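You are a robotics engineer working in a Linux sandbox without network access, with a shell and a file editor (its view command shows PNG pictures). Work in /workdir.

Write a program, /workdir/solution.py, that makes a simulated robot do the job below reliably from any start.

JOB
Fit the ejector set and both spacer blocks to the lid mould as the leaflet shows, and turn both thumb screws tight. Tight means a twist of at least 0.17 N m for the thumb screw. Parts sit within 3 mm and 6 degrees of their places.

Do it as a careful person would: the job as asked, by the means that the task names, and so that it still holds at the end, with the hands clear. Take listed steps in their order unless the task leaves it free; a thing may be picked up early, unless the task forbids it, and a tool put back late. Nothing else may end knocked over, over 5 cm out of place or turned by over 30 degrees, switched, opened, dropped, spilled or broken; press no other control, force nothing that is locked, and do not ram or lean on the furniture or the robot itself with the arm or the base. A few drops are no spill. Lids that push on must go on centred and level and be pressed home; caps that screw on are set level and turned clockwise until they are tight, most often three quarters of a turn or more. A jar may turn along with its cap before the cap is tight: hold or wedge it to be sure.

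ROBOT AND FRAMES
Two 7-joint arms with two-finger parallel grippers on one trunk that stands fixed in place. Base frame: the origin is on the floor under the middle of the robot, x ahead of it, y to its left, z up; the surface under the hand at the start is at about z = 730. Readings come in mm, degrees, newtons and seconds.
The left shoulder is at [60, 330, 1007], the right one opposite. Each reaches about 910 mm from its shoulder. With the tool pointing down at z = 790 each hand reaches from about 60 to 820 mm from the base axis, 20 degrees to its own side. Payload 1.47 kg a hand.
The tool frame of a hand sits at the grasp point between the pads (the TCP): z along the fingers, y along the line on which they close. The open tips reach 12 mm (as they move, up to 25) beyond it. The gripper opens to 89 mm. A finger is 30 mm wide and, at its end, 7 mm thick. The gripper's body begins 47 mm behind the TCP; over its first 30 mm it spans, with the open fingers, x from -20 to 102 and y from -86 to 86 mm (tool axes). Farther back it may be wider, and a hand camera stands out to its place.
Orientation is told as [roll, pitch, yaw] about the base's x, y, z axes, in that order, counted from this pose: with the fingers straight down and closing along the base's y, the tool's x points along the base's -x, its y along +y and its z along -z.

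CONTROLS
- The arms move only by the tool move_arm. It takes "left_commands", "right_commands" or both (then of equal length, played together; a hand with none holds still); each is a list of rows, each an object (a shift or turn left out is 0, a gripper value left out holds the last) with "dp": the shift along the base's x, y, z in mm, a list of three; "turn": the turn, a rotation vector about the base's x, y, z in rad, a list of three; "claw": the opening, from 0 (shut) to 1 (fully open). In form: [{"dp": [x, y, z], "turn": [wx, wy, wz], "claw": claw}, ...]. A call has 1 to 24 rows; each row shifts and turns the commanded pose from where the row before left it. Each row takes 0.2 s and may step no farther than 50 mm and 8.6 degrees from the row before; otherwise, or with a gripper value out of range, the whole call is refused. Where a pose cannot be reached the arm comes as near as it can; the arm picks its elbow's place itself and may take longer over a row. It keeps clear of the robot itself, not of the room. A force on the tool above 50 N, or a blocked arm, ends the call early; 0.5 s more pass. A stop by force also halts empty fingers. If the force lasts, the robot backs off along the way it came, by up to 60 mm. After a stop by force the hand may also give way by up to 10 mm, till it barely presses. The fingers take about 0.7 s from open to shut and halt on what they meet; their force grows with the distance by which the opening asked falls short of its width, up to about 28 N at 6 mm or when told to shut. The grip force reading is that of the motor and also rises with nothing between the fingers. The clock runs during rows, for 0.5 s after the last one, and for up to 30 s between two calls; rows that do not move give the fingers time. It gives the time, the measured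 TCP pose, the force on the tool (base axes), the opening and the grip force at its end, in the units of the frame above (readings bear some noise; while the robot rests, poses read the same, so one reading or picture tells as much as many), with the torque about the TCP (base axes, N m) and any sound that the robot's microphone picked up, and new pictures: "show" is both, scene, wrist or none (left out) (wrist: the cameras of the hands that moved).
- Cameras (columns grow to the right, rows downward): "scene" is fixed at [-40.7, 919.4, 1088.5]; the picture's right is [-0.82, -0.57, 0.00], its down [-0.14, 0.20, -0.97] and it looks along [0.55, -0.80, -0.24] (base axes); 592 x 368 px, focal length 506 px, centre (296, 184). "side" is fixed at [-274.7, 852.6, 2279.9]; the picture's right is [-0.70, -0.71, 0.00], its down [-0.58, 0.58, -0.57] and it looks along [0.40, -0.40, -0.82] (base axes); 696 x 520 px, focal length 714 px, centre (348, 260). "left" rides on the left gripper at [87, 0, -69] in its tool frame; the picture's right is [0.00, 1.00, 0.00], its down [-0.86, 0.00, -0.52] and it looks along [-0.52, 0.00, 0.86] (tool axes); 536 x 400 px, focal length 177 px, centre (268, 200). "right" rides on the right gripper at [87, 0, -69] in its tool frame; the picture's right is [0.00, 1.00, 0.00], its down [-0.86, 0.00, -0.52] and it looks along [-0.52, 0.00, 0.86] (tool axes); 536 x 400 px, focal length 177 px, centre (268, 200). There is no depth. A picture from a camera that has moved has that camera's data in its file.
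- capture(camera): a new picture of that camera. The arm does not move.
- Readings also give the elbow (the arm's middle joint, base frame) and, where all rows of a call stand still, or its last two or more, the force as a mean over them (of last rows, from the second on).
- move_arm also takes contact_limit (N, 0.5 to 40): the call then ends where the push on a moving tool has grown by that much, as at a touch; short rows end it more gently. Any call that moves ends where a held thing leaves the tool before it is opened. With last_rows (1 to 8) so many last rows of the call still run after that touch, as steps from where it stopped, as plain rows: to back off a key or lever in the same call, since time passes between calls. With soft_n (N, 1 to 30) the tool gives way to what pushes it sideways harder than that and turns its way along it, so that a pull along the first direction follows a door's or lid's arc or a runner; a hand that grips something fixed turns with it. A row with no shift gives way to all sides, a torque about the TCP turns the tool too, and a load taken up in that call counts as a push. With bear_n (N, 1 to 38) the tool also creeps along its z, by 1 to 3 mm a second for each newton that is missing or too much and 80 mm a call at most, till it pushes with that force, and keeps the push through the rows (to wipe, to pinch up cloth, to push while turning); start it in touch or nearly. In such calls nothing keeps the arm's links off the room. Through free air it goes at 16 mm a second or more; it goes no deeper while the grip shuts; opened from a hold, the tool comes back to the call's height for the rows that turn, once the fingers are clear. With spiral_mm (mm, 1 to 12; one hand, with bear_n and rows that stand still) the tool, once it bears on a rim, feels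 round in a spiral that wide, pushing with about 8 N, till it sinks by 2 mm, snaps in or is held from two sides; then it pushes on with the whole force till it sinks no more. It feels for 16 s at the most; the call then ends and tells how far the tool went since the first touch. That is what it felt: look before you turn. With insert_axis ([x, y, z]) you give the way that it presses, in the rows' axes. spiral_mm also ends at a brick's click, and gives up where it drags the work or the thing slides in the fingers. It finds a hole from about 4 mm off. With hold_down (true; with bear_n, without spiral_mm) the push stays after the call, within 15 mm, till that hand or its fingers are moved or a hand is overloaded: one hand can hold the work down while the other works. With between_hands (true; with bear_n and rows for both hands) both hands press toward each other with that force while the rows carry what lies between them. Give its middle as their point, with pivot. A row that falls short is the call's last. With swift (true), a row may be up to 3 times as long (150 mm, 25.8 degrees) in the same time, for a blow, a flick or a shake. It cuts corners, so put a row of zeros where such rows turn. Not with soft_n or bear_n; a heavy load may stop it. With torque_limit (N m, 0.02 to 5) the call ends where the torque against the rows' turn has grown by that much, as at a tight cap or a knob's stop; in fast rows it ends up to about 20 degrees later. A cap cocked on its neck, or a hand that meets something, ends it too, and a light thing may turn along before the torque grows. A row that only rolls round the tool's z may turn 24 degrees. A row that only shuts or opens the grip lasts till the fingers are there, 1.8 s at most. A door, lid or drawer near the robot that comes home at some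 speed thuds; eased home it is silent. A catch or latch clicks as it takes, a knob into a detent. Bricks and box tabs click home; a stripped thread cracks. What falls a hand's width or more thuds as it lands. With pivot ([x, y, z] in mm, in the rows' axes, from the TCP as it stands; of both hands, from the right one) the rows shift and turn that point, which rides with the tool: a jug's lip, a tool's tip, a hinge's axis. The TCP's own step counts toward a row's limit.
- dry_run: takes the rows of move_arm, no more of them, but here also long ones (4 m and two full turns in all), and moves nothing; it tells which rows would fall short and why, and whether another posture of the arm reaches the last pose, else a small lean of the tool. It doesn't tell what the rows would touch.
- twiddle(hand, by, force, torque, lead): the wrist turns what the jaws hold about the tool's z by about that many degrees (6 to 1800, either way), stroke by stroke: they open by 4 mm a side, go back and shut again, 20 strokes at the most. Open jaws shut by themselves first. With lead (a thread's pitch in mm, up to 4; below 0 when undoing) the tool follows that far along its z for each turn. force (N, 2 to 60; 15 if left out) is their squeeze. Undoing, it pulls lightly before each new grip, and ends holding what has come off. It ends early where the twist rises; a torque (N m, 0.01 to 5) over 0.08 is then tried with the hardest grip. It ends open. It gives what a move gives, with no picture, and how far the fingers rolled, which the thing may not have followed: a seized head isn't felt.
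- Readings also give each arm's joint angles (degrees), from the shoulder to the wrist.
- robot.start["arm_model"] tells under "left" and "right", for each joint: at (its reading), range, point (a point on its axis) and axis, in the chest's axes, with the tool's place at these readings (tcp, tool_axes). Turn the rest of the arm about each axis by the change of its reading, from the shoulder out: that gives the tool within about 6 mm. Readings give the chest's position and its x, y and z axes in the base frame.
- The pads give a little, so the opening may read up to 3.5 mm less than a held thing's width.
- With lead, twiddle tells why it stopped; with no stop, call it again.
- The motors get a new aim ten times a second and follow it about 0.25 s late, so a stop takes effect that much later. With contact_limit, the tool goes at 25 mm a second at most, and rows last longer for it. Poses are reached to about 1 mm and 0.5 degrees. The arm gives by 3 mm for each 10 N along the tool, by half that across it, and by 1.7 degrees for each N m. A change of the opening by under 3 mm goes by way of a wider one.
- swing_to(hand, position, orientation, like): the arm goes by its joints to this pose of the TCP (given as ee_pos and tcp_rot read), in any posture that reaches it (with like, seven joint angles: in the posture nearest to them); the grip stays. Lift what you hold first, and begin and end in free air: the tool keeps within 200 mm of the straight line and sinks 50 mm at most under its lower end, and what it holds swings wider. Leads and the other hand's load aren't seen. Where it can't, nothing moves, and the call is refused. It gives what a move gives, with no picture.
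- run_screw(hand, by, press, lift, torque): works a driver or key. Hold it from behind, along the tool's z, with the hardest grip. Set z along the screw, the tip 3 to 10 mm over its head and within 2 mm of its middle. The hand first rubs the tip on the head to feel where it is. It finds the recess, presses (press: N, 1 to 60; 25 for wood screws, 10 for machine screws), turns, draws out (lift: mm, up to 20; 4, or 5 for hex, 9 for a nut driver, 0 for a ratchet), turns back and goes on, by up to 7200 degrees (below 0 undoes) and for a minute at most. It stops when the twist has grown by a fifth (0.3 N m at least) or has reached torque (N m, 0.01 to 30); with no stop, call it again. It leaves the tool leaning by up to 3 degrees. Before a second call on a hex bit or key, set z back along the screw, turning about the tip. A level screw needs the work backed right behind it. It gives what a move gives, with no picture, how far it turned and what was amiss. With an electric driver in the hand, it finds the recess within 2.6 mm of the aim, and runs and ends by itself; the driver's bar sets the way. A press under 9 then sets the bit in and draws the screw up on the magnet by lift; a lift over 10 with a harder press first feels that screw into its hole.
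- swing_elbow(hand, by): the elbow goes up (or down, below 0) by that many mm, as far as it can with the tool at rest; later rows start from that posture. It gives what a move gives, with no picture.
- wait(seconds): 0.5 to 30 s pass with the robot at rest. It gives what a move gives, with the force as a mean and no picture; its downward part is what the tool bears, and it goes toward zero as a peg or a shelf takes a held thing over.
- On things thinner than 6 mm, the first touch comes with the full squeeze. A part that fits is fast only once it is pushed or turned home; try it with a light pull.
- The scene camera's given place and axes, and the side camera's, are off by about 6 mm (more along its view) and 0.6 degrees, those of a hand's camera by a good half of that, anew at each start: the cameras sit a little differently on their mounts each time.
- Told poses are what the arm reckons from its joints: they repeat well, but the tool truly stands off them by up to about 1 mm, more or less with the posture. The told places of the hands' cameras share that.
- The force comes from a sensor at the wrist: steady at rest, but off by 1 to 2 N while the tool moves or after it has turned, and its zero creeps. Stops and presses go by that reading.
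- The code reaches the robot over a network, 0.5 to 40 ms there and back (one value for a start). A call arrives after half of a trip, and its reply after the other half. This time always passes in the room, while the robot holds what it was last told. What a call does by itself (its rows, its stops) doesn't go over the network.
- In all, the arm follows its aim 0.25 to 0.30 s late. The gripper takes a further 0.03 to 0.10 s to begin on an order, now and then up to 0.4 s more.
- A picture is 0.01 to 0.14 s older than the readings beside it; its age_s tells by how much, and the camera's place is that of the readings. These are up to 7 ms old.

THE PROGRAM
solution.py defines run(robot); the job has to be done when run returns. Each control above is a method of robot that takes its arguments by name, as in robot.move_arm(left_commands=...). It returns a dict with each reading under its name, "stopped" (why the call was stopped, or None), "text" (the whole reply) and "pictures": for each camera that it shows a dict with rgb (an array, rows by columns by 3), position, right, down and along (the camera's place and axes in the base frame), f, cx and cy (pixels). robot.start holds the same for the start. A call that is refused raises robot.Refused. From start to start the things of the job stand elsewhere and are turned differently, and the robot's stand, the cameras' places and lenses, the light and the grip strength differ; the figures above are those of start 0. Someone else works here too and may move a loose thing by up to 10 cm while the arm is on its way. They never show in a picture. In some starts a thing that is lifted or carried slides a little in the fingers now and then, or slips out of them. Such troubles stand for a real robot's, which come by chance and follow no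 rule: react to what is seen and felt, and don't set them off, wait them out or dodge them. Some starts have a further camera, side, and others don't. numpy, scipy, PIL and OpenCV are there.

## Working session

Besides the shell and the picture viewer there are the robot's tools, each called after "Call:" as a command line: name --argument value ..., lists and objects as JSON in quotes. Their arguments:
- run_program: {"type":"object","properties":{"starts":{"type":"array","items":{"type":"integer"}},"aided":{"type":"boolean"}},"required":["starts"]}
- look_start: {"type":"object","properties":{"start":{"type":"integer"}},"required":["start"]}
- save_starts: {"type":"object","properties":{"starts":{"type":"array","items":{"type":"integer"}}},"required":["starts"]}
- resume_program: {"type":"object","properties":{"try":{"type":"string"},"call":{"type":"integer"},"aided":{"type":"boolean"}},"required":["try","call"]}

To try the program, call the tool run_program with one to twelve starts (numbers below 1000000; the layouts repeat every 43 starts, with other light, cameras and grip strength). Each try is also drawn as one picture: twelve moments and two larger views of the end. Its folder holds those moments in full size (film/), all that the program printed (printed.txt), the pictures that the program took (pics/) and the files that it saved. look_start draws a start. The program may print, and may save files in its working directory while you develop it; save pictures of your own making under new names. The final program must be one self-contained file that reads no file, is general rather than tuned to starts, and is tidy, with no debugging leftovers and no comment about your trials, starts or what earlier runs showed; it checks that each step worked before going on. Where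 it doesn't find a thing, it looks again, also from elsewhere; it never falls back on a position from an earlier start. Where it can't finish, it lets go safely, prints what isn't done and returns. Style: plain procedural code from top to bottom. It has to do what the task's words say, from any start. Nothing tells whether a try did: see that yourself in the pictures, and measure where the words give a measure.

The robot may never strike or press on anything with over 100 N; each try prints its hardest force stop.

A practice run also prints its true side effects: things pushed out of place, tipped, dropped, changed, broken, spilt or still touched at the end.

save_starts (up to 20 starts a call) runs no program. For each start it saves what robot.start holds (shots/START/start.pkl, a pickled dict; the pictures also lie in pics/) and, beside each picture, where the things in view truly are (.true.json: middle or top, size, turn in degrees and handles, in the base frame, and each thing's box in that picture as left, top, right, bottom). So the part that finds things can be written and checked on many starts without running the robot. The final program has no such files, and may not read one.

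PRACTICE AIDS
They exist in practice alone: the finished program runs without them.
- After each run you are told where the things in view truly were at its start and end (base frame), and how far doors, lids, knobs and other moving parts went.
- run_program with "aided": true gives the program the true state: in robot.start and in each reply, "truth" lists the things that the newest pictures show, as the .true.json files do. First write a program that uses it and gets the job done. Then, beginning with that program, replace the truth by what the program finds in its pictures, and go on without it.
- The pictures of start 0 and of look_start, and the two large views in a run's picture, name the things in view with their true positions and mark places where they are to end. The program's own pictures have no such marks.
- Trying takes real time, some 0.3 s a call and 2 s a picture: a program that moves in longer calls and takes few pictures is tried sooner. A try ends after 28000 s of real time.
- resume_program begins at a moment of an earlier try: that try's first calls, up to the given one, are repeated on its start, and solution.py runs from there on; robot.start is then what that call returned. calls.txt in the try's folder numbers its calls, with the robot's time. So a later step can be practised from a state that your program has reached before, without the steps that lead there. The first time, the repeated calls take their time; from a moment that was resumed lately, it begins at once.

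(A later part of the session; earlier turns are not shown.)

```bash
cd /workdir && cat > dev/layouts.py <<'E'
import json,glob,pickle,numpy as np
for s in range(43):
    th={}
    for f in glob.glob(f'shots/{s}/pics/*.true.json'):
        for t in json.load(open(f))['things']:
            th[(t['name'],tuple(t['centre']))]=t
    d=pickle.load(open(f'shots/{s}/start.pkl','rb'))
    b=[t for t in th.values() if t['name']=='lid mould'][0]
    bc=np.array(b['centre'][:2])-[40,0]
    o=f"{s} {bc} {b['yaw']} {b['foot_top_z']} {len(d['pictures'])} "
    for k in sorted(th):
        t=th[k]
        if t['name'] in('spacer block','spring sleeve'):
            o+=f" | {t['name'][:3]} {(np.array(t['centre'][:2])-bc).astype(int)} z{int(t['foot_top_z'][0])}"+(f" y{t['yaw']+90:.0f}" if t['name'][2]=='a' else '')+(f" TILT{t['tilt']}" if t['tilt'] else '')
    print(o, sorted(set(k[0] for k in th)-{'spacer block','spring sleeve','back plate','pin plate','ejector pin','guide pillar','lid mould','mould kit board','thumb screw'}))
E
python3 dev/layouts.py
python3 - <<'E'
from PIL import Image
for nm,rng in (('a',range(0,12)),('b',range(12,24))):
    W=Image.new('RGB',(536*4,400*3))
    for i,s in enumerate(rng):
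        W.paste(Image.open(f'/workdir/shots/{s}/pics/000_right.png'),(536*(i%4),400*(i//4)))
    W.save(f'/workdir/dev/m{nm}.png')
E
```

```text
0 [508. 105.] -90.0 [742.0, 807.0] 4  | spa [-74 327] z742 y4 | spa [ -20 -270] z742 y2 | spr [-152  153] z742 | spr [-152  355] z742 []
1 [458.  55.] -90.0 [742.0, 807.0] 4  | spa [-21 247] z742 y179 | spa [ -20 -270] z742 y2 | spr [-202 -317] z725 TILT90 | spr [-101   -3] z742 []
2 [408.   5.] -90.0 [742.0, 807.0] 4  | spa [-20 270] z742 y-2 | spa [  11 -375] z742 y175 | spr [-168  347] z742 | spr [-150  -81] z742 []
3 [558.   5.] -90.0 [742.0, 807.0] 4  | spa [-59 288] z742 y191 | spa [ -15 -328] z742 y178 | spr [ -63 -364] z742 | spr [ 24 268] z742 []
4 [408. 105.] -90.0 [742.0, 807.0] 4  | spa [-65 420] z742 y-56 | spa [ -20 -270] z742 y2 | spr [-191 -204] z730 | spr [-156  -87] z742 []
5 [458. 105.] -90.0 [742.0, 807.0] 4  | spa [-152 -319] z742 y180 | spa [-66 405] z742 y-77 | spr [-145  -96] z742 | spr [-145  -34] z742 []
6 [508. 105.] -90.0 [742.0, 807.0] 4  | spa [ -75 -430] z742 y110 | spa [-56 380] z742 y-5 | spr [-102 -121] z742 | spr [-72 190] z742 []
7 [508. -95.] -90.0 [742.0, 807.0] 4  | spa [-72 343] z742 y-1 | spa [ -61 -323] z742 y177 | spr [-184   63] z730 | spr [-124   39] z742 []
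8 [458.   5.] -90.0 [742.0, 807.0] 4  | spa [  13 -241] z742 y1 | spa [ 22 265] z742 y4 | spr [-162  -42] z742 | spr [-47 247] z742 []
9 [508.  55.] -90.0 [742.0, 807.0] 4  | spa [-98 157] z742 y94 | spa [ -41 -343] z742 y195 | spr [-167 -212] z742 | spr [-161   47] z742 []
10 [408.   5.] -90.0 [742.0, 807.0] 4  | spa [-33 345] z742 y215 | spa [  17 -404] z742 y80 | spr [-87  -9] z742 | spr [   9 -204] z742 []
11 [408.   5.] -90.0 [742.0, 807.0] 4  | spa [-24 365] z742 y205 | spa [ -20 -270] z742 y2 | spr [-131  -13] z742 | spr [-43 215] z742 []
12 [408.   5.] -90.0 [742.0, 807.0] 4  | spa [-72 186] z742 y188 | spa [ -20 -270] z742 y2 | spr [-153  124] z742 | spr [ -75 -240] z742 []
13 [508. -45.] -90.0 [742.0, 807.0] 4  | spa [-122  -83] z742 y212 | spa [-27 324] z742 y-15 | spr [-195  221] z730 | spr [-182   57] z730 []
14 [458. -95.] -90.0 [742.0, 807.0] 4  | spa [-20 322] z742 y14 | spa [ -14 -408] z742 y9 | spr [-194  230] z730 | spr [-118  -98] z742 []
15 [508. 105.] -90.0 [742.0, 807.0] 4  | spa [ -32 -332] z742 y19 | spa [-26 314] z742 y7 | spr [-187 -138] z730 | spr [  95 -145] z742 []
16 [458.   5.] -90.0 [742.0, 807.0] 4  | spa [-56 151] z742 y86 | spa [ -47 -147] z742 y270 | spr [-73 -54] z742 | spr [142 -39] z742 []
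17 [558. -45.] -90.0 [742.0, 807.0] 4  | spa [-32 236] z742 y-24 | spa [ -25 -252] z742 y7 | spr [-186 -123] z730 | spr [-182 -199] z730 []
18 [458.   5.] -90.0 [742.0, 807.0] 4  | spa [-85 -53] z742 y173 | spa [-40 412] z742 y-85 | spr [-187  -43] z730 | spr [-54 252] z742 []
19 [558.   5.] -90.0 [742.0, 807.0] 4  | spa [   0 -361] z742 y-11 | spa [  1 347] z742 y188 | spr [-194  299] z730 | spr [-148   92] z742 []
20 [608. -45.] -90.0 [742.0, 807.0] 4  | spa [-128  -15] z742 y-4 | spa [-102  408] z742 y-69 | spr [-161 -215] z742 | spr [-41 203] z742 []
21 [458.   5.] -90.0 [742.0, 807.0] 4  | spa [-150  251] z742 y-3 | spa [ -20 -270] z742 y2 | spr [-86 -68] z742 | spr [-72  -7] z742 []
22 [408. 105.] -90.0 [742.0, 807.0] 4  | spa [-155  -89] z742 y182 | spa [-43 402] z742 y-1 | spr [-190 -226] z730 | spr [ -73 -269] z742 []
23 [508. 105.] -90.0 [742.0, 807.0] 4  | spa [ -96 -427] z742 y-70 | spa [-29 335] z742 y23 | spr [-97 134] z742 | spr [ -41 -243] z742 []
24 [458. -45.] -90.0 [742.0, 807.0] 4  | spa [ -38 -360] z742 y5 | spa [-14 328] z742 y185 | spr [-114  105] z742 | spr [146 107] z742 []
25 [508. 105.] -90.0 [742.0, 807.0] 4  | spa [-78 375] z742 y88 | spa [   4 -360] z742 y15 | spr [-72  16] z742 | spr [ -70 -146] z742 []
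26 [458.   5.] -90.0 [742.0, 807.0] 4  | spa [ -88 -436] z742 y61 | spa [-17 407] z742 y262 | spr [-142  -51] z742 | spr [-70 164] z742 []
27 [458.  55.] -90.0 [742.0, 807.0] 4  | spa [ -56 -313] z742 y176 | spa [-20 270] z742 y-2 | spr [-190 -225] z730 | spr [-168   80] z742 []Traceback (most recent call last):
  File "/workdir/dev/layouts.py", line 8, in <module>
    b=[t for t in th.values() if t['name']=='lid mould'][0]
      ~~~~~~~~~~~~~~~~~~~~~~~~~~~~~~~~~~~~~~~~~~~~~~~~~~^^^
IndexError: list index out of range
```

View /workdir/dev/ma.png

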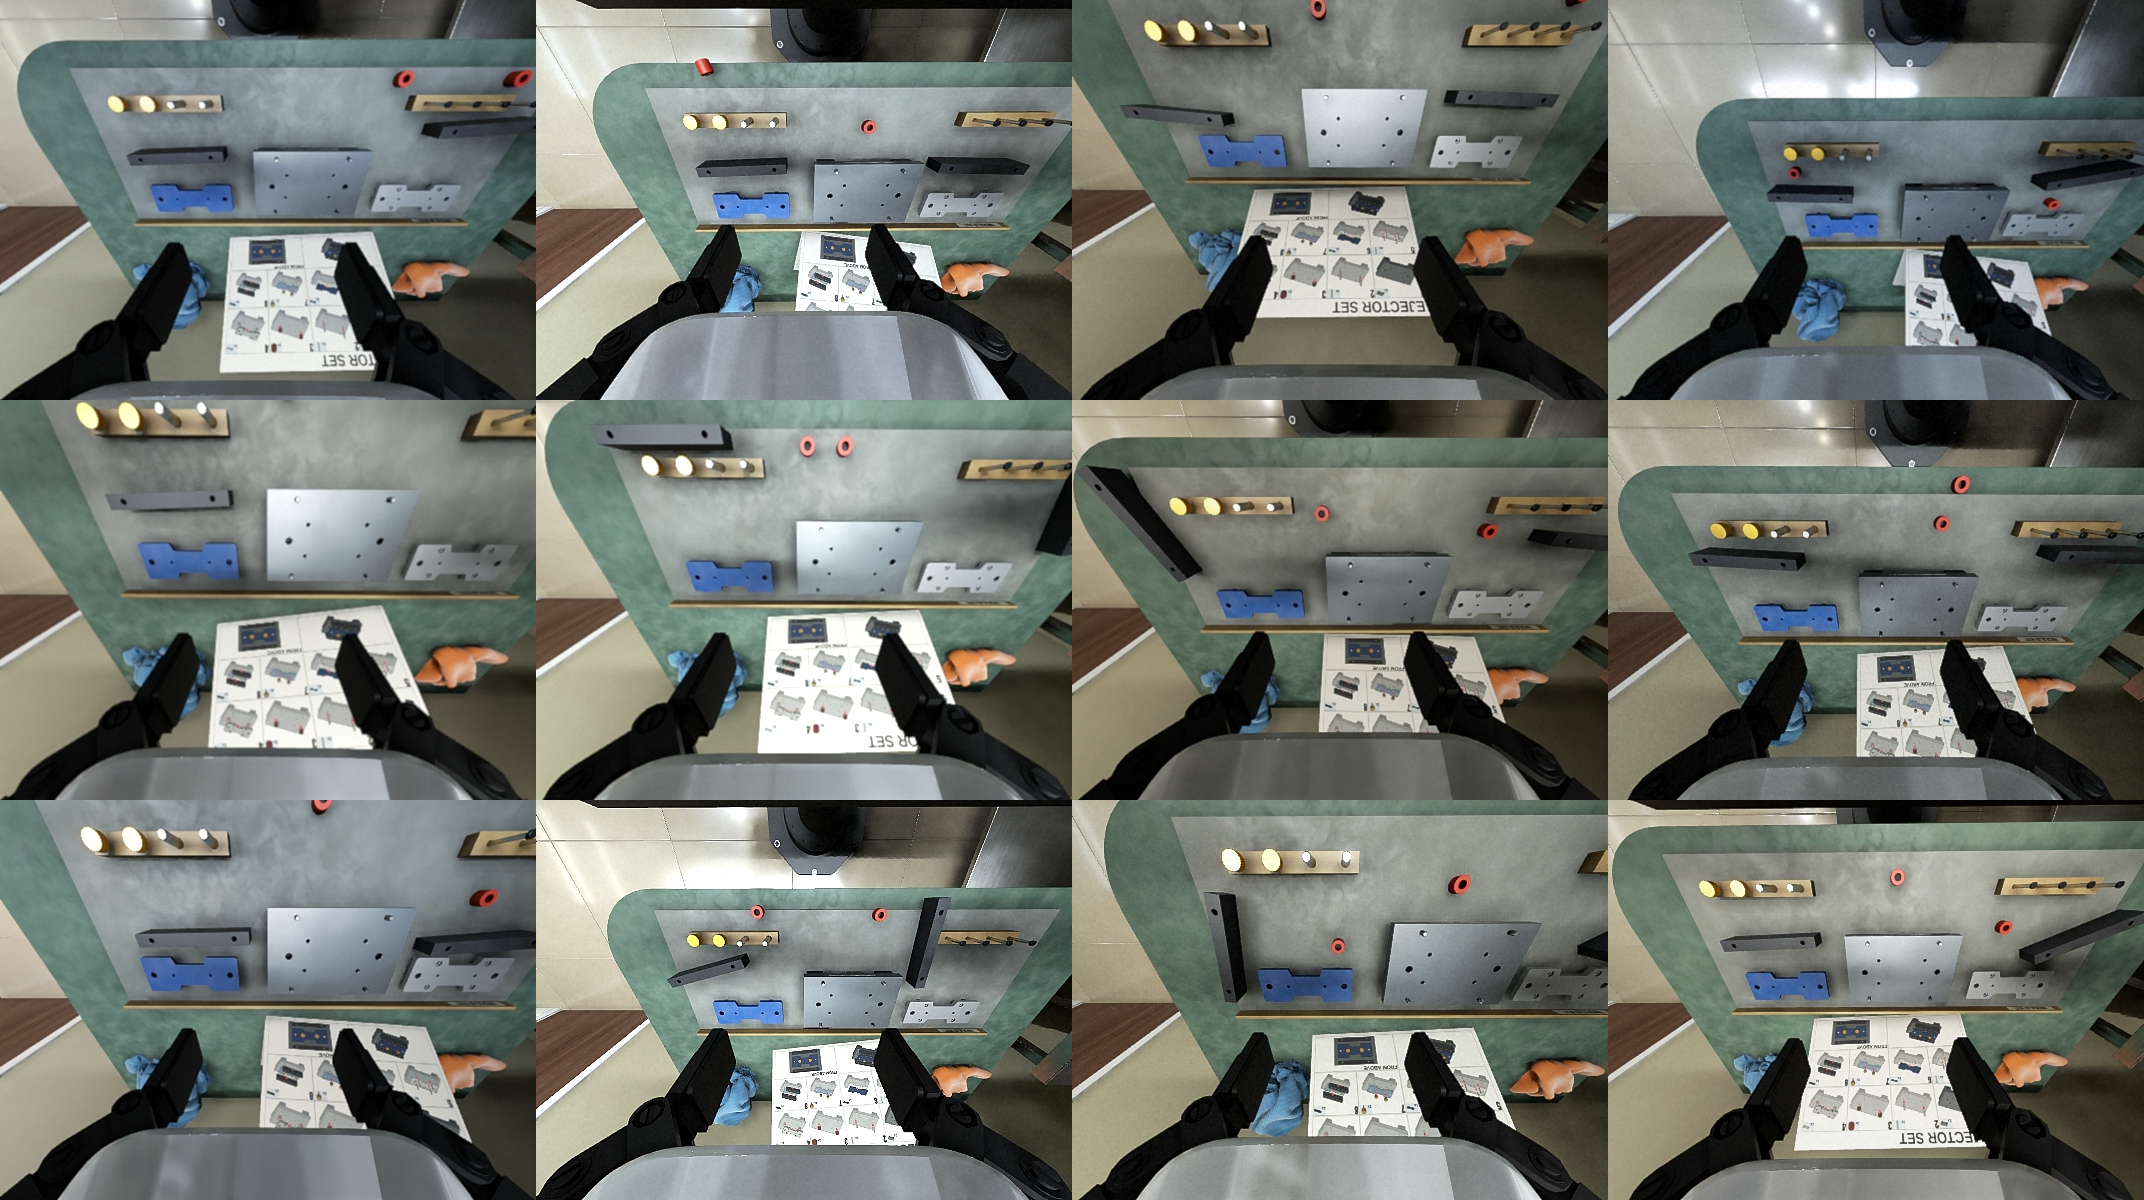

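```bash
cd /workdir && cat > dev/layouts.py <<'E'
import json,glob,pickle,numpy as np
from scipy.spatial.transform import Rotation as Ro
for s in range(43):
    th={}
    for f in glob.glob(f'shots/{s}/pics/*.true.json'):
        for t in json.load(open(f))['things']:
            th[(t['name'],tuple(t['centre']))]=t
    d=pickle.load(open(f'shots/{s}/start.pkl','rb'))
    b=[t for t in th.values() if t['name']=='pin plate'][0]
    bc=np.array(b['centre'][:2])-[90,270]
    o=f"{s} {bc} {b['yaw']} {b['foot_top_z']} {len(d['pictures'])} "
    for k in sorted(th):
        t=th[k]
        if t['name'] in('spacer block','spring sleeve'):
            o+=f" | {t['name'][:3]} {(np.array(t['centre'][:2])-bc).astype(int)} z{int(t['foot_top_z'][0])}"+(f" y{t['yaw']+90:.0f}" if t['name'][2]=='a' else '')+(f" TILT{t['tilt']}" if t['tilt'] else '')
    if s>27: print(o, sorted(set(k[0] for k in th)-{'spacer block','spring sleeve','back plate','pin plate','ejector pin','guide pillar','lid mould','mould kit board','thumb screw'}))
    if s<12:
      for h in('left','right'):
        R=Ro.from_euler('xyz',d[h+'_tcp_rot'],degrees=True).as_matrix()@np.diag([-1,1,-1])
        p=d['pictures'][h]
        print(s,h,np.round(R.T@(p['position']-d[h+'_ee_pos']),1),np.round(R.T@p['right'],3),np.round(R.T@p['along'],3),p['f'],p['cx'],p['cy'],p['rgb'].shape)
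      for h in('scene','side'):
        p=d['pictures'][h];print('    ',h,p['position'],p['along'],p['f'],p['rgb'].shape)
E
python3 dev/layouts.py
```

```text
0 left [ 86.2  -0.2 -68.9] [-0.002  1.     0.001] [-0.518 -0.002  0.855] 176.9 268.0 200.0 (400, 536, 3)
0 right [ 87.2  -0.9 -69.5] [-0.001  1.     0.   ] [-0.518 -0.001  0.856] 176.9 268.0 200.0 (400, 536, 3)
     scene [ -40.7  919.4 1088.5] [ 0.5536 -0.7981 -0.2378] 505.5 (368, 592, 3)
     side [-274.7  852.6 2279.9] [ 0.4023 -0.3994 -0.8238] 714.3 (520, 696, 3)
1 left [ 86.7  -0.1 -68.8] [-0.001  1.    -0.   ] [-0.516  0.     0.856] 176.9 268.0 200.0 (400, 536, 3)
1 right [ 87.4  -1.1 -69.5] [-0.001  1.     0.   ] [-0.517 -0.001  0.856] 176.9 268.0 200.0 (400, 536, 3)
     scene [ 280.   923.2 1157.4] [ 0.1137 -0.9242 -0.3646] 505.5 (368, 592, 3)
     side [ 615.1  873.4 1846.9] [-0.2268 -0.5893 -0.7755] 714.3 (520, 696, 3)
2 left [ 86.6   0.2 -69.3] [0.    1.    0.001] [-0.517 -0.001  0.856] 176.9 268.0 200.0 (400, 536, 3)
2 right [ 87.5   0.8 -69.3] [0. 1. 0.] [-0.518  0.     0.856] 176.9 268.0 200.0 (400, 536, 3)
     scene [ 642.9 -907.5 1141.2] [-0.3263  0.8833 -0.3367] 505.5 (368, 592, 3)
     side [   33.6 -1099.8  1651.2] [ 0.2756  0.7591 -0.5898] 714.3 (520, 696, 3)
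3 left [ 87.1   0.3 -68.9] [-0.     1.    -0.001] [-0.518  0.     0.856] 176.9 268.0 200.0 (400, 536, 3)
3 right [ 85.9   0.9 -69.3] [ 0.     1.    -0.002] [-0.517  0.001  0.856] 176.9 268.0 200.0 (400, 536, 3)
     scene [ -80.  1096.7 1123.2] [ 0.4928 -0.8512 -0.1805] 505.5 (368, 592, 3)
     side [ -65.1  774.5 2294.2] [ 0.3195 -0.4249 -0.847 ] 714.3 (520, 696, 3)
4 left [ 86.6  -0.4 -69. ] [ 0.002  1.    -0.003] [-0.516  0.003  0.856] 176.9 268.0 200.0 (400, 536, 3)
4 right [ 87.7  -0.2 -69.4] [ 0.001  1.    -0.002] [-0.517  0.003  0.856] 176.9 268.0 200.0 (400, 536, 3)
     scene [  90.3 -728.  1171.5] [ 0.3867  0.853  -0.3505] 469.4 (368, 592, 3)
     side [ 163.4  889.5 1526.1] [ 0.1232 -0.6776 -0.725 ] 562.4 (520, 696, 3)
5 left [ 86.9   0.2 -69.1] [ 0.001  1.    -0.   ] [-0.516  0.     0.857] 176.9 268.0 200.0 (400, 536, 3)
5 right [ 87.6   0.6 -69.4] [ 0.001  1.    -0.   ] [-0.517  0.     0.856] 176.9 268.0 200.0 (400, 536, 3)
     scene [  45.8  959.6 1081.1] [ 0.3839 -0.8892 -0.2491] 485.5 (368, 592, 3)
     side [ 513.1  690.8 1633.7] [-0.1655 -0.5098 -0.8442] 613.9 (520, 696, 3)
6 left [ 86.4   0.3 -69.2] [-0.001  1.    -0.001] [-0.516  0.     0.857] 176.9 268.0 200.0 (400, 536, 3)
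6 right [ 85.7  -0.7 -69.5] [-0.001  1.    -0.001] [-0.517  0.001  0.856] 176.9 268.0 200.0 (400, 536, 3)
     scene [ 230.2  997.2 1203.7] [ 0.2176 -0.8789 -0.4244] 476.9 (368, 592, 3)
     side [ 170.8 -690.9 1387.4] [ 0.2771  0.7446 -0.6073] 586.1 (520, 696, 3)
7 left [ 86.4  -0.2 -69. ] [-0.  1.  0.] [-0.516 -0.     0.856] 176.9 268.0 200.0 (400, 536, 3)
7 right [ 86.9  -0.8 -69.4] [-0.001  1.     0.   ] [-0.516 -0.001  0.857] 176.9 268.0 200.0 (400, 536, 3)
     scene [ 125.7 -943.1 1083.2] [ 0.374   0.8975 -0.2337] 505.5 (368, 592, 3)
     side [  168.1 -1044.9  1721.4] [ 0.2756  0.6855 -0.6739] 714.3 (520, 696, 3)
8 left [ 86.5   0.2 -68.5] [-0.001  1.    -0.002] [-0.518  0.001  0.855] 176.9 268.0 200.0 (400, 536, 3)
8 right [ 86.   -0.9 -69.5] [-0.     1.    -0.002] [-0.518  0.001  0.855] 176.9 268.0 200.0 (400, 536, 3)
     scene [  84.6 -831.4 1119.8] [ 0.4456  0.8503 -0.28  ] 499.8 (368, 592, 3)
     side [ 128.3 1001.2 1657.9] [ 0.1998 -0.7216 -0.6628] 714.3 (520, 696, 3)
9 left [ 86.9   0.1 -69. ] [0. 1. 0.] [-0.517 -0.     0.856] 176.9 268.0 200.0 (400, 536, 3)
9 right [ 87.6   0.3 -69.3] [-0.001  1.     0.001] [-0.518 -0.001  0.856] 176.9 268.0 200.0 (400, 536, 3)
     scene [ 186.8  872.2 1106.3] [ 0.2593 -0.9266 -0.2723] 486.4 (368, 592, 3)
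     side [ 343.8 -770.1 1368.8] [ 0.0657  0.8082 -0.5852] 589.4 (520, 696, 3)
10 left [ 86.8   0.5 -68.7] [ 0.     1.    -0.001] [-0.517  0.001  0.856] 176.9 268.0 200.0 (400, 536, 3)
10 right [ 85.7   0.5 -69.5] [0.001 1.    0.   ] [-0.518  0.     0.856] 176.9 268.0 200.0 (400, 536, 3)
     scene [  83.8 -866.2 1140.9] [ 0.3937  0.8543 -0.3394] 505.5 (368, 592, 3)
     side [ 293.3  741.9 1504.6] [ 0.0561 -0.6777 -0.7331] 590.5 (520, 696, 3)
11 left [ 86.2   0.3 -69.1] [-0.001  1.    -0.001] [-0.517 -0.     0.856] 176.9 268.0 200.0 (400, 536, 3)
11 right [ 85.9  -0.4 -69.4] [-0.001  1.    -0.   ] [-0.517 -0.     0.856] 176.9 268.0 200.0 (400, 536, 3)
     scene [ 217.  -874.5 1080.5] [ 0.1772  0.9548 -0.2387] 498.6 (368, 592, 3)
     side [ 206.9 -905.  1799.5] [ 0.1718  0.6257 -0.761 ] 714.3 (520, 696, 3)
28 [508.   5.] -90.0 [751.0, 761.0] 4  | spa [-161   72] z742 y-9 | spa [ -90 -453] z730 y-69 TILT13 | spr [-102   16] z742 | spr [-64 180] z742 ['marker pen', 'reject base with a missing corner']
29 [508. -45.] -90.0 [751.0, 761.0] 4  | spa [ -48 -345] z742 y170 | spa [-30 225] z742 y181 | spr [-199  148] z725 TILT90 | spr [   6 -151] z742 []
30 [508. 105.] -90.0 [751.0, 761.0] 4  | spa [-18 421] z742 y264 | spa [ -10 -308] z742 y-17 | spr [-198 -227] z725 TILT90 | spr [-146  146] z742 []
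31 [508.  55.] -90.0 [751.0, 761.0] 4  | spa [ -48 -243] z742 y186 | spa [-25 298] z742 y169 | spr [-197   75] z730 | spr [-126   66] z742 []
32 [408.   5.] -90.0 [751.0, 761.0] 4  | spa [-169  -86] z742 y3 | spa [-41 337] z742 y-28 | spr [-147  102] z742 | spr [-63 -56] z742 ['leaflet']
33 [508.  55.] -90.0 [751.0, 761.0] 4  | spa [-165  245] z742 y168 | spa [  38 -140] z742 y269 | spr [-142   98] z742 | spr [-66 193] z742 []
34 [508. -45.] -90.0 [751.0, 761.0] 4  | spa [  -4 -371] z742 y184 | spa [ 15 379] z742 y8 | spr [-188  181] z730 | spr [-150 -151] z742 []
35 [508.  55.] -90.0 [751.0, 761.0] 4  | spa [ -20 -270] z742 y2 | spa [-17 414] z742 y169 | spr [-122  106] z742 | spr [-85 -72] z742 []
36 [608. -45.] -90.0 [751.0, 761.0] 4  | spa [-101  428] z742 y80 | spa [   2 -263] z742 y-2 | spr [-194  358] z730 | spr [-156  137] z742 []
37 [458.   5.] -90.0 [751.0, 761.0] 4  | spa [ -63 -482] z730 y97 TILT90 | spa [-11 224] z742 y10 | spr [-116  166] z742 | spr [-88  99] z742 []
38 [458.   5.] -90.0 [751.0, 761.0] 4  | spa [ -75 -162] z742 y3 | spa [-20 270] z742 y-2 | spr [-139  125] z742 | spr [-120 -113] z742 []
39 [458. -95.] -90.0 [751.0, 761.0] 4  | spa [-23 412] z742 y80 | spa [   0 -291] z742 y197 | spr [-134 -150] z742 | spr [136 145] z742 []
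40 [508. 105.] -90.0 [751.0, 761.0] 4  | spa [-10 332] z742 y194 | spa [   3 -319] z742 y1 | spr [-188 -326] z730 | spr [-164 -139] z742 []
41 [408.  55.] -90.0 [751.0, 761.0] 4  | spa [-182  359] z730 y0 | spa [ -58 -341] z742 y175 | spr [-185  -23] z730 | spr [-75 -46] z742 []
42 [408. 105.] -90.0 [751.0, 761.0] 4  | spa [-78 237] z742 y5 | spa [   8 -232] z742 y167 | spr [-111    5] z742 | spr [ -98 -110] z742 []
```

```bash
cd /workdir && python3 - <<'E'
from PIL import Image
W=Image.new('RGB',(700*3,520*3))
for i,s in enumerate(range(1,10)):
    W.paste(Image.open(f'/workdir/shots/{s}/pics/000_scene.png'),(700*(i%3),520*(i//3)))
W.save('/workdir/dev/ms.png')
E
```

```text
(no output)
```

View /workdir/dev/ms.png

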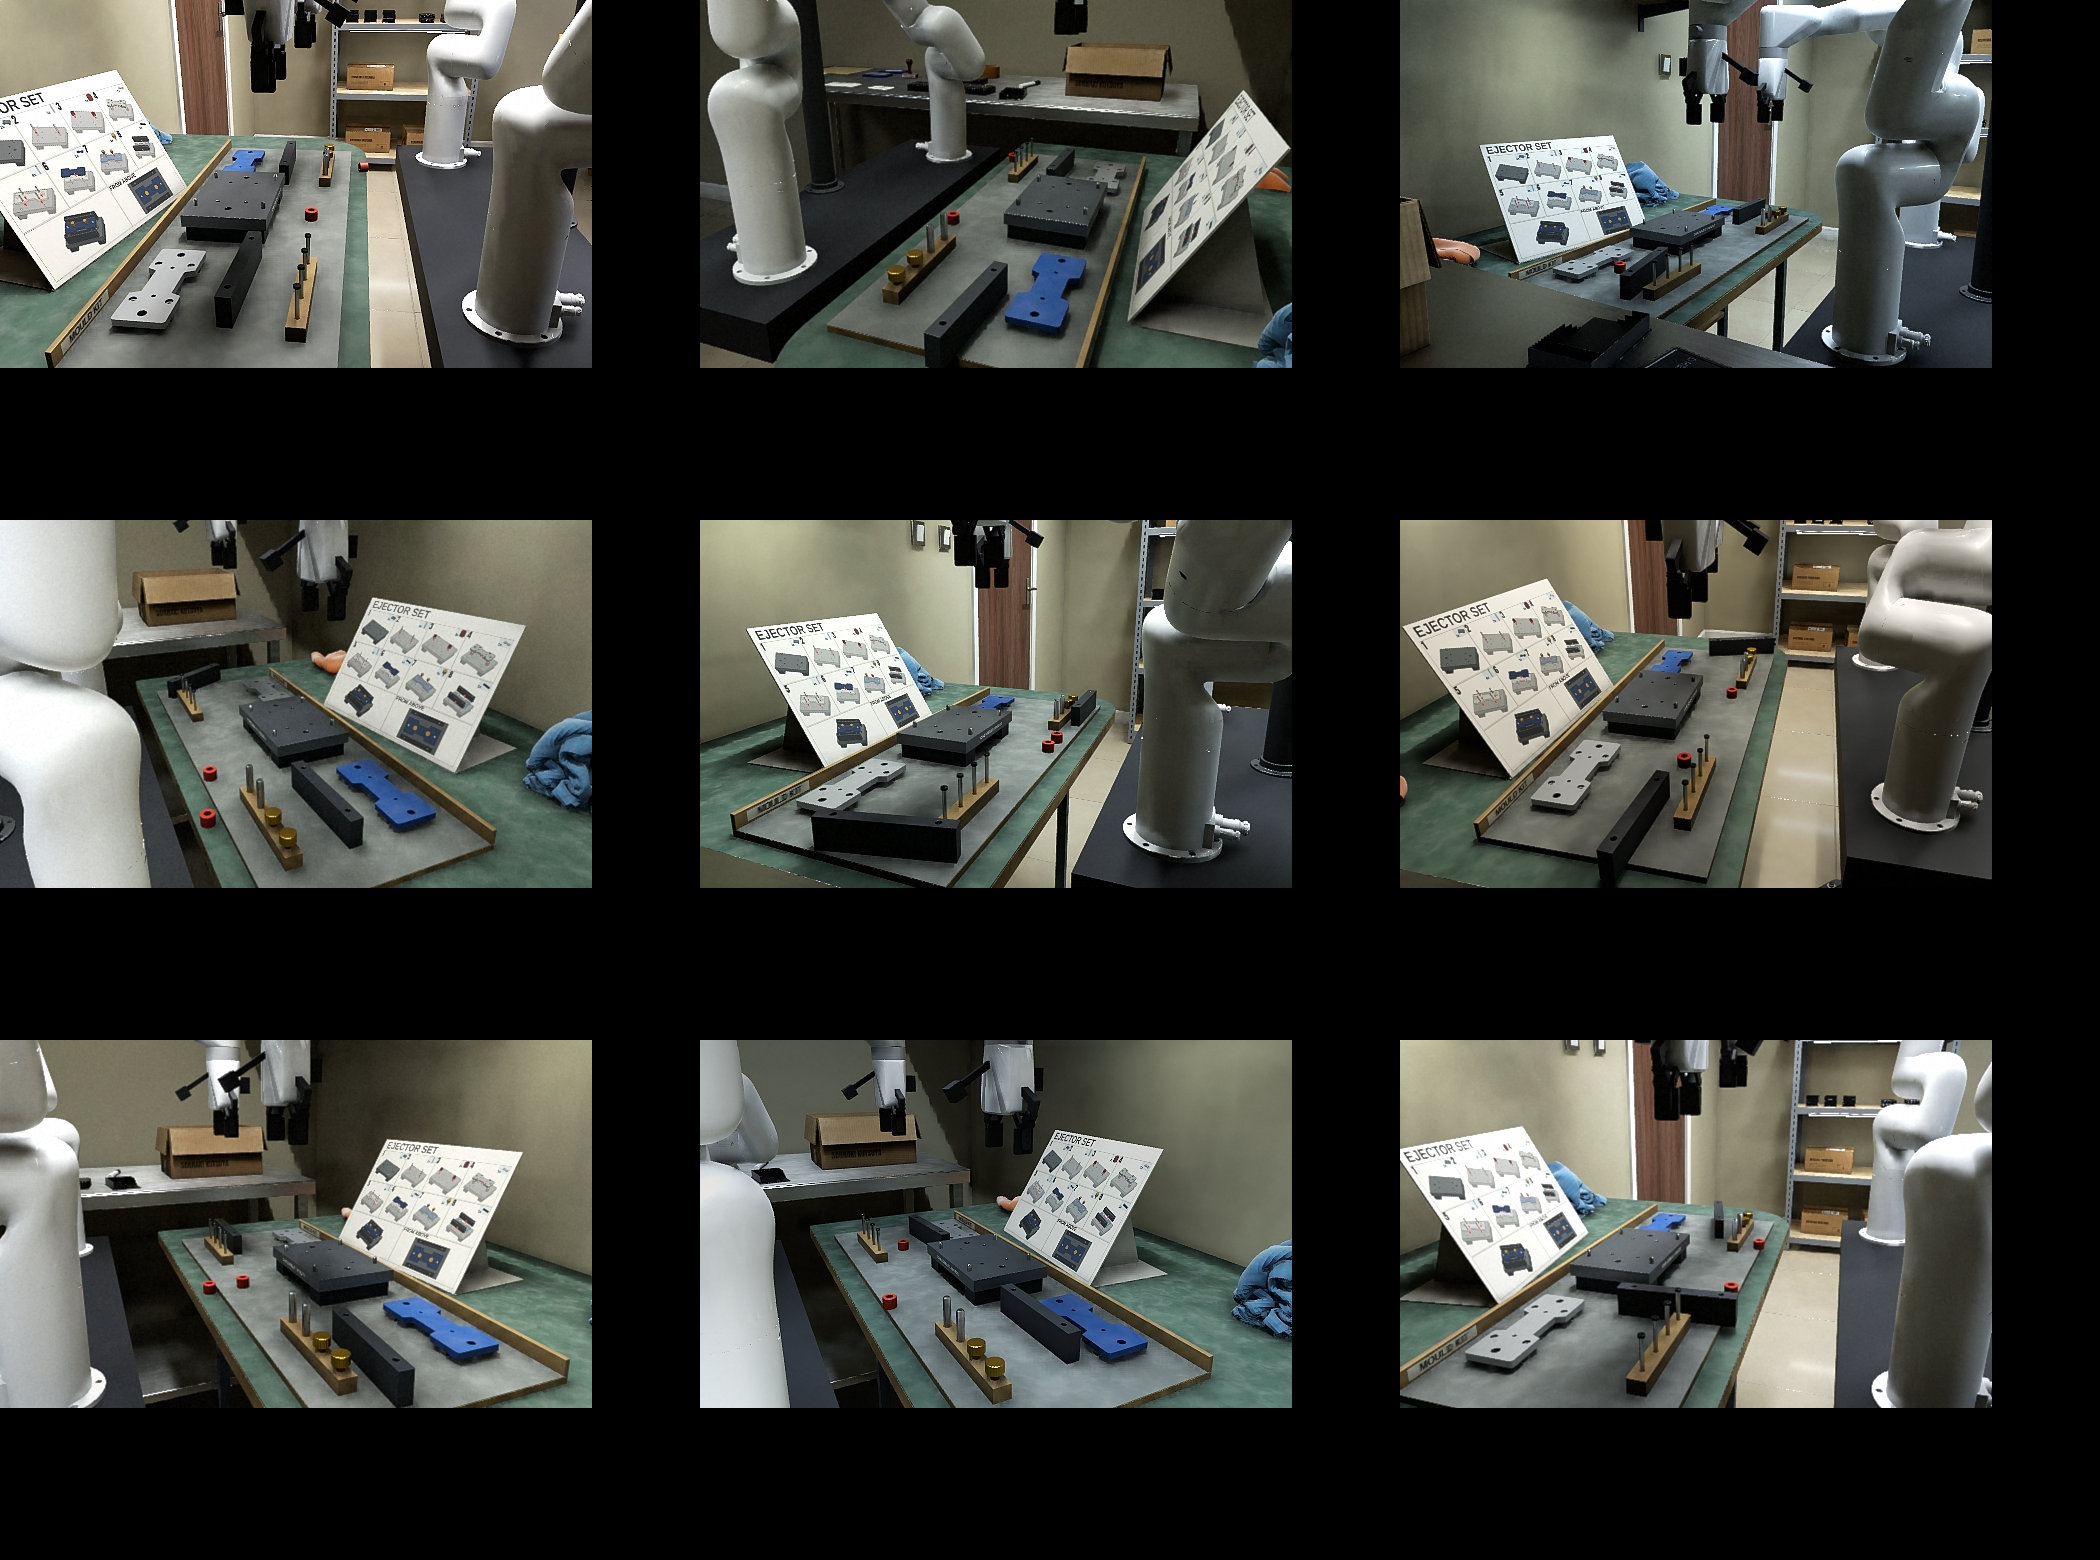

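```bash
cd /workdir && grep -ho '{"name": "leaflet"[^}]*}' shots/32/pics/*.true.json; cat > dev/base0.py <<'E'
import numpy as np, pickle, time
from scipy.spatial.transform import Rotation as Ro
D=np.diag([-1.,1,-1])
S={}
LOG=[]
def rot(r,p,y): return Ro.from_euler('xyz',[r,p,y],degrees=True).as_matrix()@D
def pose(h): 
    r=S['r']; return np.array(r[h+'_ee_pos']),rot(*r[h+'_tcp_rot'])
def go(h,p,R=None,claw=None,step=45,**kw):
    p0,R0=pose(h)
    if R is None: R=R0
    d=np.array(p,float)-p0; w=Ro.from_matrix(R@R0.T).as_rotvec()
    n=int(max(1,np.ceil(np.linalg.norm(d)/step),np.ceil(np.degrees(np.linalg.norm(w))/8)))
    row={'dp':list(d/n),'turn':list(w/n)}
    if claw is not None: row['claw']=claw
    while n>0:
        S['r']=S['robot'].move_arm(**{h+'_commands':[row]*min(n,24)},**kw); n-=24
        if S['r']['stopped']: print('STOP',S['r']['stopped']);break
    p1,R1=pose(h)
    print(h,'go',np.round(p,1),'err',np.round(p1-p,1),np.round(np.degrees(Ro.from_matrix(R1@R.T).as_rotvec()),2),'t',S['r']['time_s'],'F',S['r'][h+'_contact_force'],S['r'][h+'_joint angles'])
    return S['r']
def snap(h,tag=''):
    r=S['robot'].capture(camera=h)
    LOG.append((h,tag,r))
    return r
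E
cat dev/base0.py > solution.py; cat >> solution.py <<'E'
def run(robot):
    S['robot']=robot;S['r']=robot.start
    bx,by=508,105
    go('left',[350,520,1068])
    print(S['r']['text']); print(list(S['r']))
    h='right'
    go(h,[600,by,1000],rot(0,-35,0))
    r=snap(h,'leaf'); print(r['text'],list(r)); print([t for t in r.get('truth',[]) if t['name']=='leaflet'])
    for y in (by-80,by+20,by+120):
        go(h,[700,y,935],rot(0,-45,0)); snap(h,'leaf')
        go(h,[670,y,860],rot(0,-40,0)); snap(h,'leaf')
    go(h,[bx+90,by,900],rot(0,0,0)); snap(h,'mould')
    go(h,[bx+110,by,840],rot(0,0,0)); snap(h,'mould')
    go(h,[bx-40,by,850],rot(0,0,0)); snap(h,'mould')
    go(h,[bx+130,by-270,850],rot(0,0,0)); snap(h,'back')
    go(h,[bx+130,by-270,800],rot(0,0,0)); snap(h,'back')
    go(h,[bx+130,by-270,850],rot(0,0,0))
    go(h,[bx-90,by-270,850],rot(0,0,0)); snap(h,'rack')
    go(h,[bx-170,by-270,850],rot(0,0,0))
    go(h,[bx-170,by-270,790],rot(0,-25,0)); snap(h,'rack')
    go(h,[bx-170,by-350,1000],rot(0,0,0))
    h='left'
    go(h,[bx+130,by+270,900],rot(0,0,0))
    go(h,[bx+130,by+270,800],rot(0,0,0)); snap(h,'pinplate')
    go(h,[bx+130,by+270,860],rot(0,0,0))
    go(h,[bx-90,by+270,860],rot(0,0,0)); snap(h,'rack')
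    go(h,[bx-170,by+270,860],rot(0,0,0))
    go(h,[bx-170,by+270,800],rot(0,-25,0)); snap(h,'rack')
    go(h,[bx-170,by+350,1000],rot(0,0,0))
    pickle.dump(LOG,open('log.pkl','wb'))
E
```

```text
{"name": "leaflet", "centre": [713.0, -41.0, 863.0], "size": [420.0, 193.0, 265.0], "yaw": -88.0, "tilt": 0, "foot_top_z": [730.0, 995.0], "box": [50, 209, 257, 346]}
{"name": "leaflet", "centre": [713.0, -41.0, 863.0], "size": [420.0, 193.0, 265.0], "yaw": -88.0, "tilt": 0, "foot_top_z": [730.0, 995.0], "box": [179, 193, 418, 350]}
{"name": "leaflet", "centre": [713.0, -41.0, 863.0], "size": [420.0, 193.0, 265.0], "yaw": -88.0, "tilt": 0, "foot_top_z": [730.0, 995.0], "box": [377, 118, 482, 302]}
{"name": "leaflet", "centre": [713.0, -41.0, 863.0], "size": [420.0, 193.0, 265.0], "yaw": -88.0, "tilt": 0, "foot_top_z": [730.0, 995.0], "box": [371, 72, 622, 345]}
```

Call:
run_program --starts '[0]' --aided true

```text
start 0: the program ran to its end; ended at 39 s after 42 calls; force stops 0; side effects: none; picture: runs/004_start0/film.png
truly, at the start (base frame, mm): pin plate middle [598.0, 375.0, 756.0], turned -90.0 degrees; back plate middle [598.0, -165.0, 756.0], turned -90.0 degrees; guide pillar middle [393.0, -87.0, 777.0], turned -90.0 degrees; spring sleeve middle [356.0, 460.0, 752.0], turned 96.0 degrees; spacer block middle [434.0, 432.0, 766.0], turned -86.0 degrees; guide pillar middle [393.0, -137.0, 777.0], turned -90.0 degrees; spring sleeve middle [356.0, 258.0, 752.0], turned 65.0 degrees; spacer block middle [488.0, -165.0, 766.0], turned -88.0 degrees; ejector pin middle [393.0, 444.0, 778.0], turned -90.0 degrees; ejector pin middle [393.0, 398.0, 778.0], turned -90.0 degrees; ejector pin middle [393.0, 352.0, 778.0], turned -90.0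 degrees; ejector pin middle [393.0, 306.0, 778.0], turned -90.0 degrees; thumb screw middle [393.0, -189.0, 768.0], turned -90.0 degrees; thumb screw middle [393.0, -243.0, 768.0], turned -90.0 degrees; lid mould middle [548.0, 105.0, 774.0], turned -90.0 degrees; mould kit board middle [508.0, 105.0, 748.0], turned -90.0 degrees
truly, at the end (base frame, mm): pin plate middle [598.0, 375.0, 756.0], turned -90.0 degrees; back plate middle [598.0, -165.0, 756.0], turned -90.0 degrees; guide pillar middle [393.0, -87.0, 777.0], turned -90.0 degrees; spring sleeve middle [356.0, 460.0, 752.0], turned 96.0 degrees; spacer block middle [434.0, 432.0, 766.0], turned -86.0 degrees; guide pillar middle [393.0, -137.0, 777.0], turned -90.0 degrees; spring sleeve middle [356.0, 258.0, 752.0], turned 65.0 degrees; spacer block middle [488.0, -165.0, 766.0], turned -88.0 degrees; ejector pin middle [393.0, 444.0, 778.0], turned -90.0 degrees; ejector pin middle [393.0, 398.0, 778.0], turned -90.0 degrees; ejector pin middle [393.0, 352.0, 778.0], turned -90.0 degrees; ejector pin middle [393.0, 306.0, 778.0], turned -90.0 degrees; thumb screw middle [393.0, -189.0, 768.0], turned -90.0 degrees; thumb screw middle [393.0, -243.0, 768.0], turned -90.0 degrees; reject base with a missing corner middle [220.0, 810.0, 861.0], turned 98.0 degrees
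 -10.8] [0.14 0.9  0.24] t 10.7 F [1.5, -1.5, -3.1] [47.4, 76.0, -0.2, 19.0, -36.8, 57.7, -120.2]
right go [670 225 860] err [-0.5  0.2  1.2] [-0.08 -0.1   0.14] t 11.8 F [1.4, -1.1, -2.8] [49.7, 73.2, -3.7, 31.6, -33.5, 52.1, -115.2]
right go [598 105 900] err [ 0.5  0.4 -0.1] [-0.2 -0.3 -0. ] t 13.7 F [0.1, -0.3, 0.0] [32.3, 53.6, 14.8, 48.9, -12.5, 78.6, -136.3]
right go [618 105 840] err [-0.3 -0.4 -0.1] [ 0.1  0.2 -0. ] t 14.8 F [-0.6, 0.3, -0.1] [31.9, 61.2, 14.5, 45.1, -12.9, 74.9, -137.7]
right go [468 105 850] err [ 0.6 -0.5 -0.2] [ 0.   0.1 -0.1] t 16.3 F [0.0, -0.7, -0.6] [31.2, 32.5, 19.1, 93.9, -12.2, 55.7, -125.5]
right go [ 638 -165  850] err [-0.6  1.9 -0.4] [0.1 0.3 0.1] t 18.5 F [-0.9, 0.1, -0.4] [5.5, 32.7, 13.0, 92.4, -8.2, 56.0, -158.9]
right go [ 638 -165  800] err [-0.2 -0.7 -0.6] [-0.4 -0.2 -0. ] t 19.6 F [-0.4, 0.2, -0.7] [7.2, 36.6, 10.5, 94.8, -8.8, 49.3, -158.6]
right go [ 638 -165  850] err [ 0.9 -0.8  0.8] [ 0.3 -0.4  0. ] t 20.7 F [-0.1, -0.4, 0.2] [6.0, 32.2, 11.9, 93.1, -7.5, 55.1, -159.6]
right go [ 418 -165  850] err [-0.7 -0.1 -0.6] [ 0.  -0.1  0. ] t 22.2 F [-0.6, -0.3, -0.5] [6.4, -3.9, 18.4, 142.5, 1.8, 41.2, -156.6]
right go [ 338 -165  850] err [0.  0.3 0. ] [-0.1  0.   0. ] t 23.3 F [-0.1, -0.1, 0.0] [11.6, -18.4, 20.0, 155.8, 9.2, 41.9, -156.3]
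right go [ 338 -165  790] err [0.2 0.1 0.2] [ 0.   0.5 -0.1] t 25.6 F [1.3, -0.7, -1.5] [38.3, -9.4, -13.0, 165.2, -83.4, 12.3, -74.1]
right go [ 338 -245 1000] err [-0.5  0.4  0.1] [ 0.4  0.1 -0.1] t 27.6 F [0.0, -0.1, -0.1] [57.8, -45.0, -31.3, 143.2, -21.7, 78.1, -140.7]
left go [638 375 900] err [-0.3  1.3  1.8] [0.  0.  0.1] t 30.7 F [-0.2, 0.3, -0.1] [-4.0, 24.2, -0.7, 95.9, 0.4, 59.9, 175.3]
left go [638 375 800] err [ 0.7 -1.2 -0.7] [0.  0.  0.1] t 32.7 F [-0.6, -0.2, 0.4] [-3.0, 32.7, -1.5, 100.7, 1.1, 46.6, 175.0]
left go [638 375 860] err [-0.4  0.5 -1.1] [0.  0.  0.1] t 33.7 F [-0.4, 0.0, -0.4] [-2.6, 27.2, -2.3, 98.7, 1.3, 54.2, 174.7]
left go [418 375 860] err [ 0.  -0.7  0.9] [ 0.  -0.3  0.1] t 35.3 F [-0.4, -0.1, 0.2] [-2.7, -11.5, -4.4, 148.4, -1.2, 42.9, 173.9]
left go [338 375 860] err [ 0.  -0.2 -0.3] [ 0.1  0.3 -0.4] t 36.3 F [-0.4, -0.1, 0.0] [-5.1, -28.4, -4.3, 162.5, -3.0, 46.2, 172.9]
left go [338 375 800] err [ 0.5  0.3 13.8] [-0.09  5.7  -0.04] t 37.7 F [0.6, -0.5, 0.5] [-8.9, -29.6, 3.8, 181.0, 21.8, 10.1, 153.9]
left go [ 338  455 1000] err [-0.2 -0.1 -0.4] [-0.  -0.3 -0.2] t 39.3 F [-0.1, -0.1, 0.0] [-30.3, -34.6, 4.9, 142.5, 3.1, 71.8, 152.6]
```

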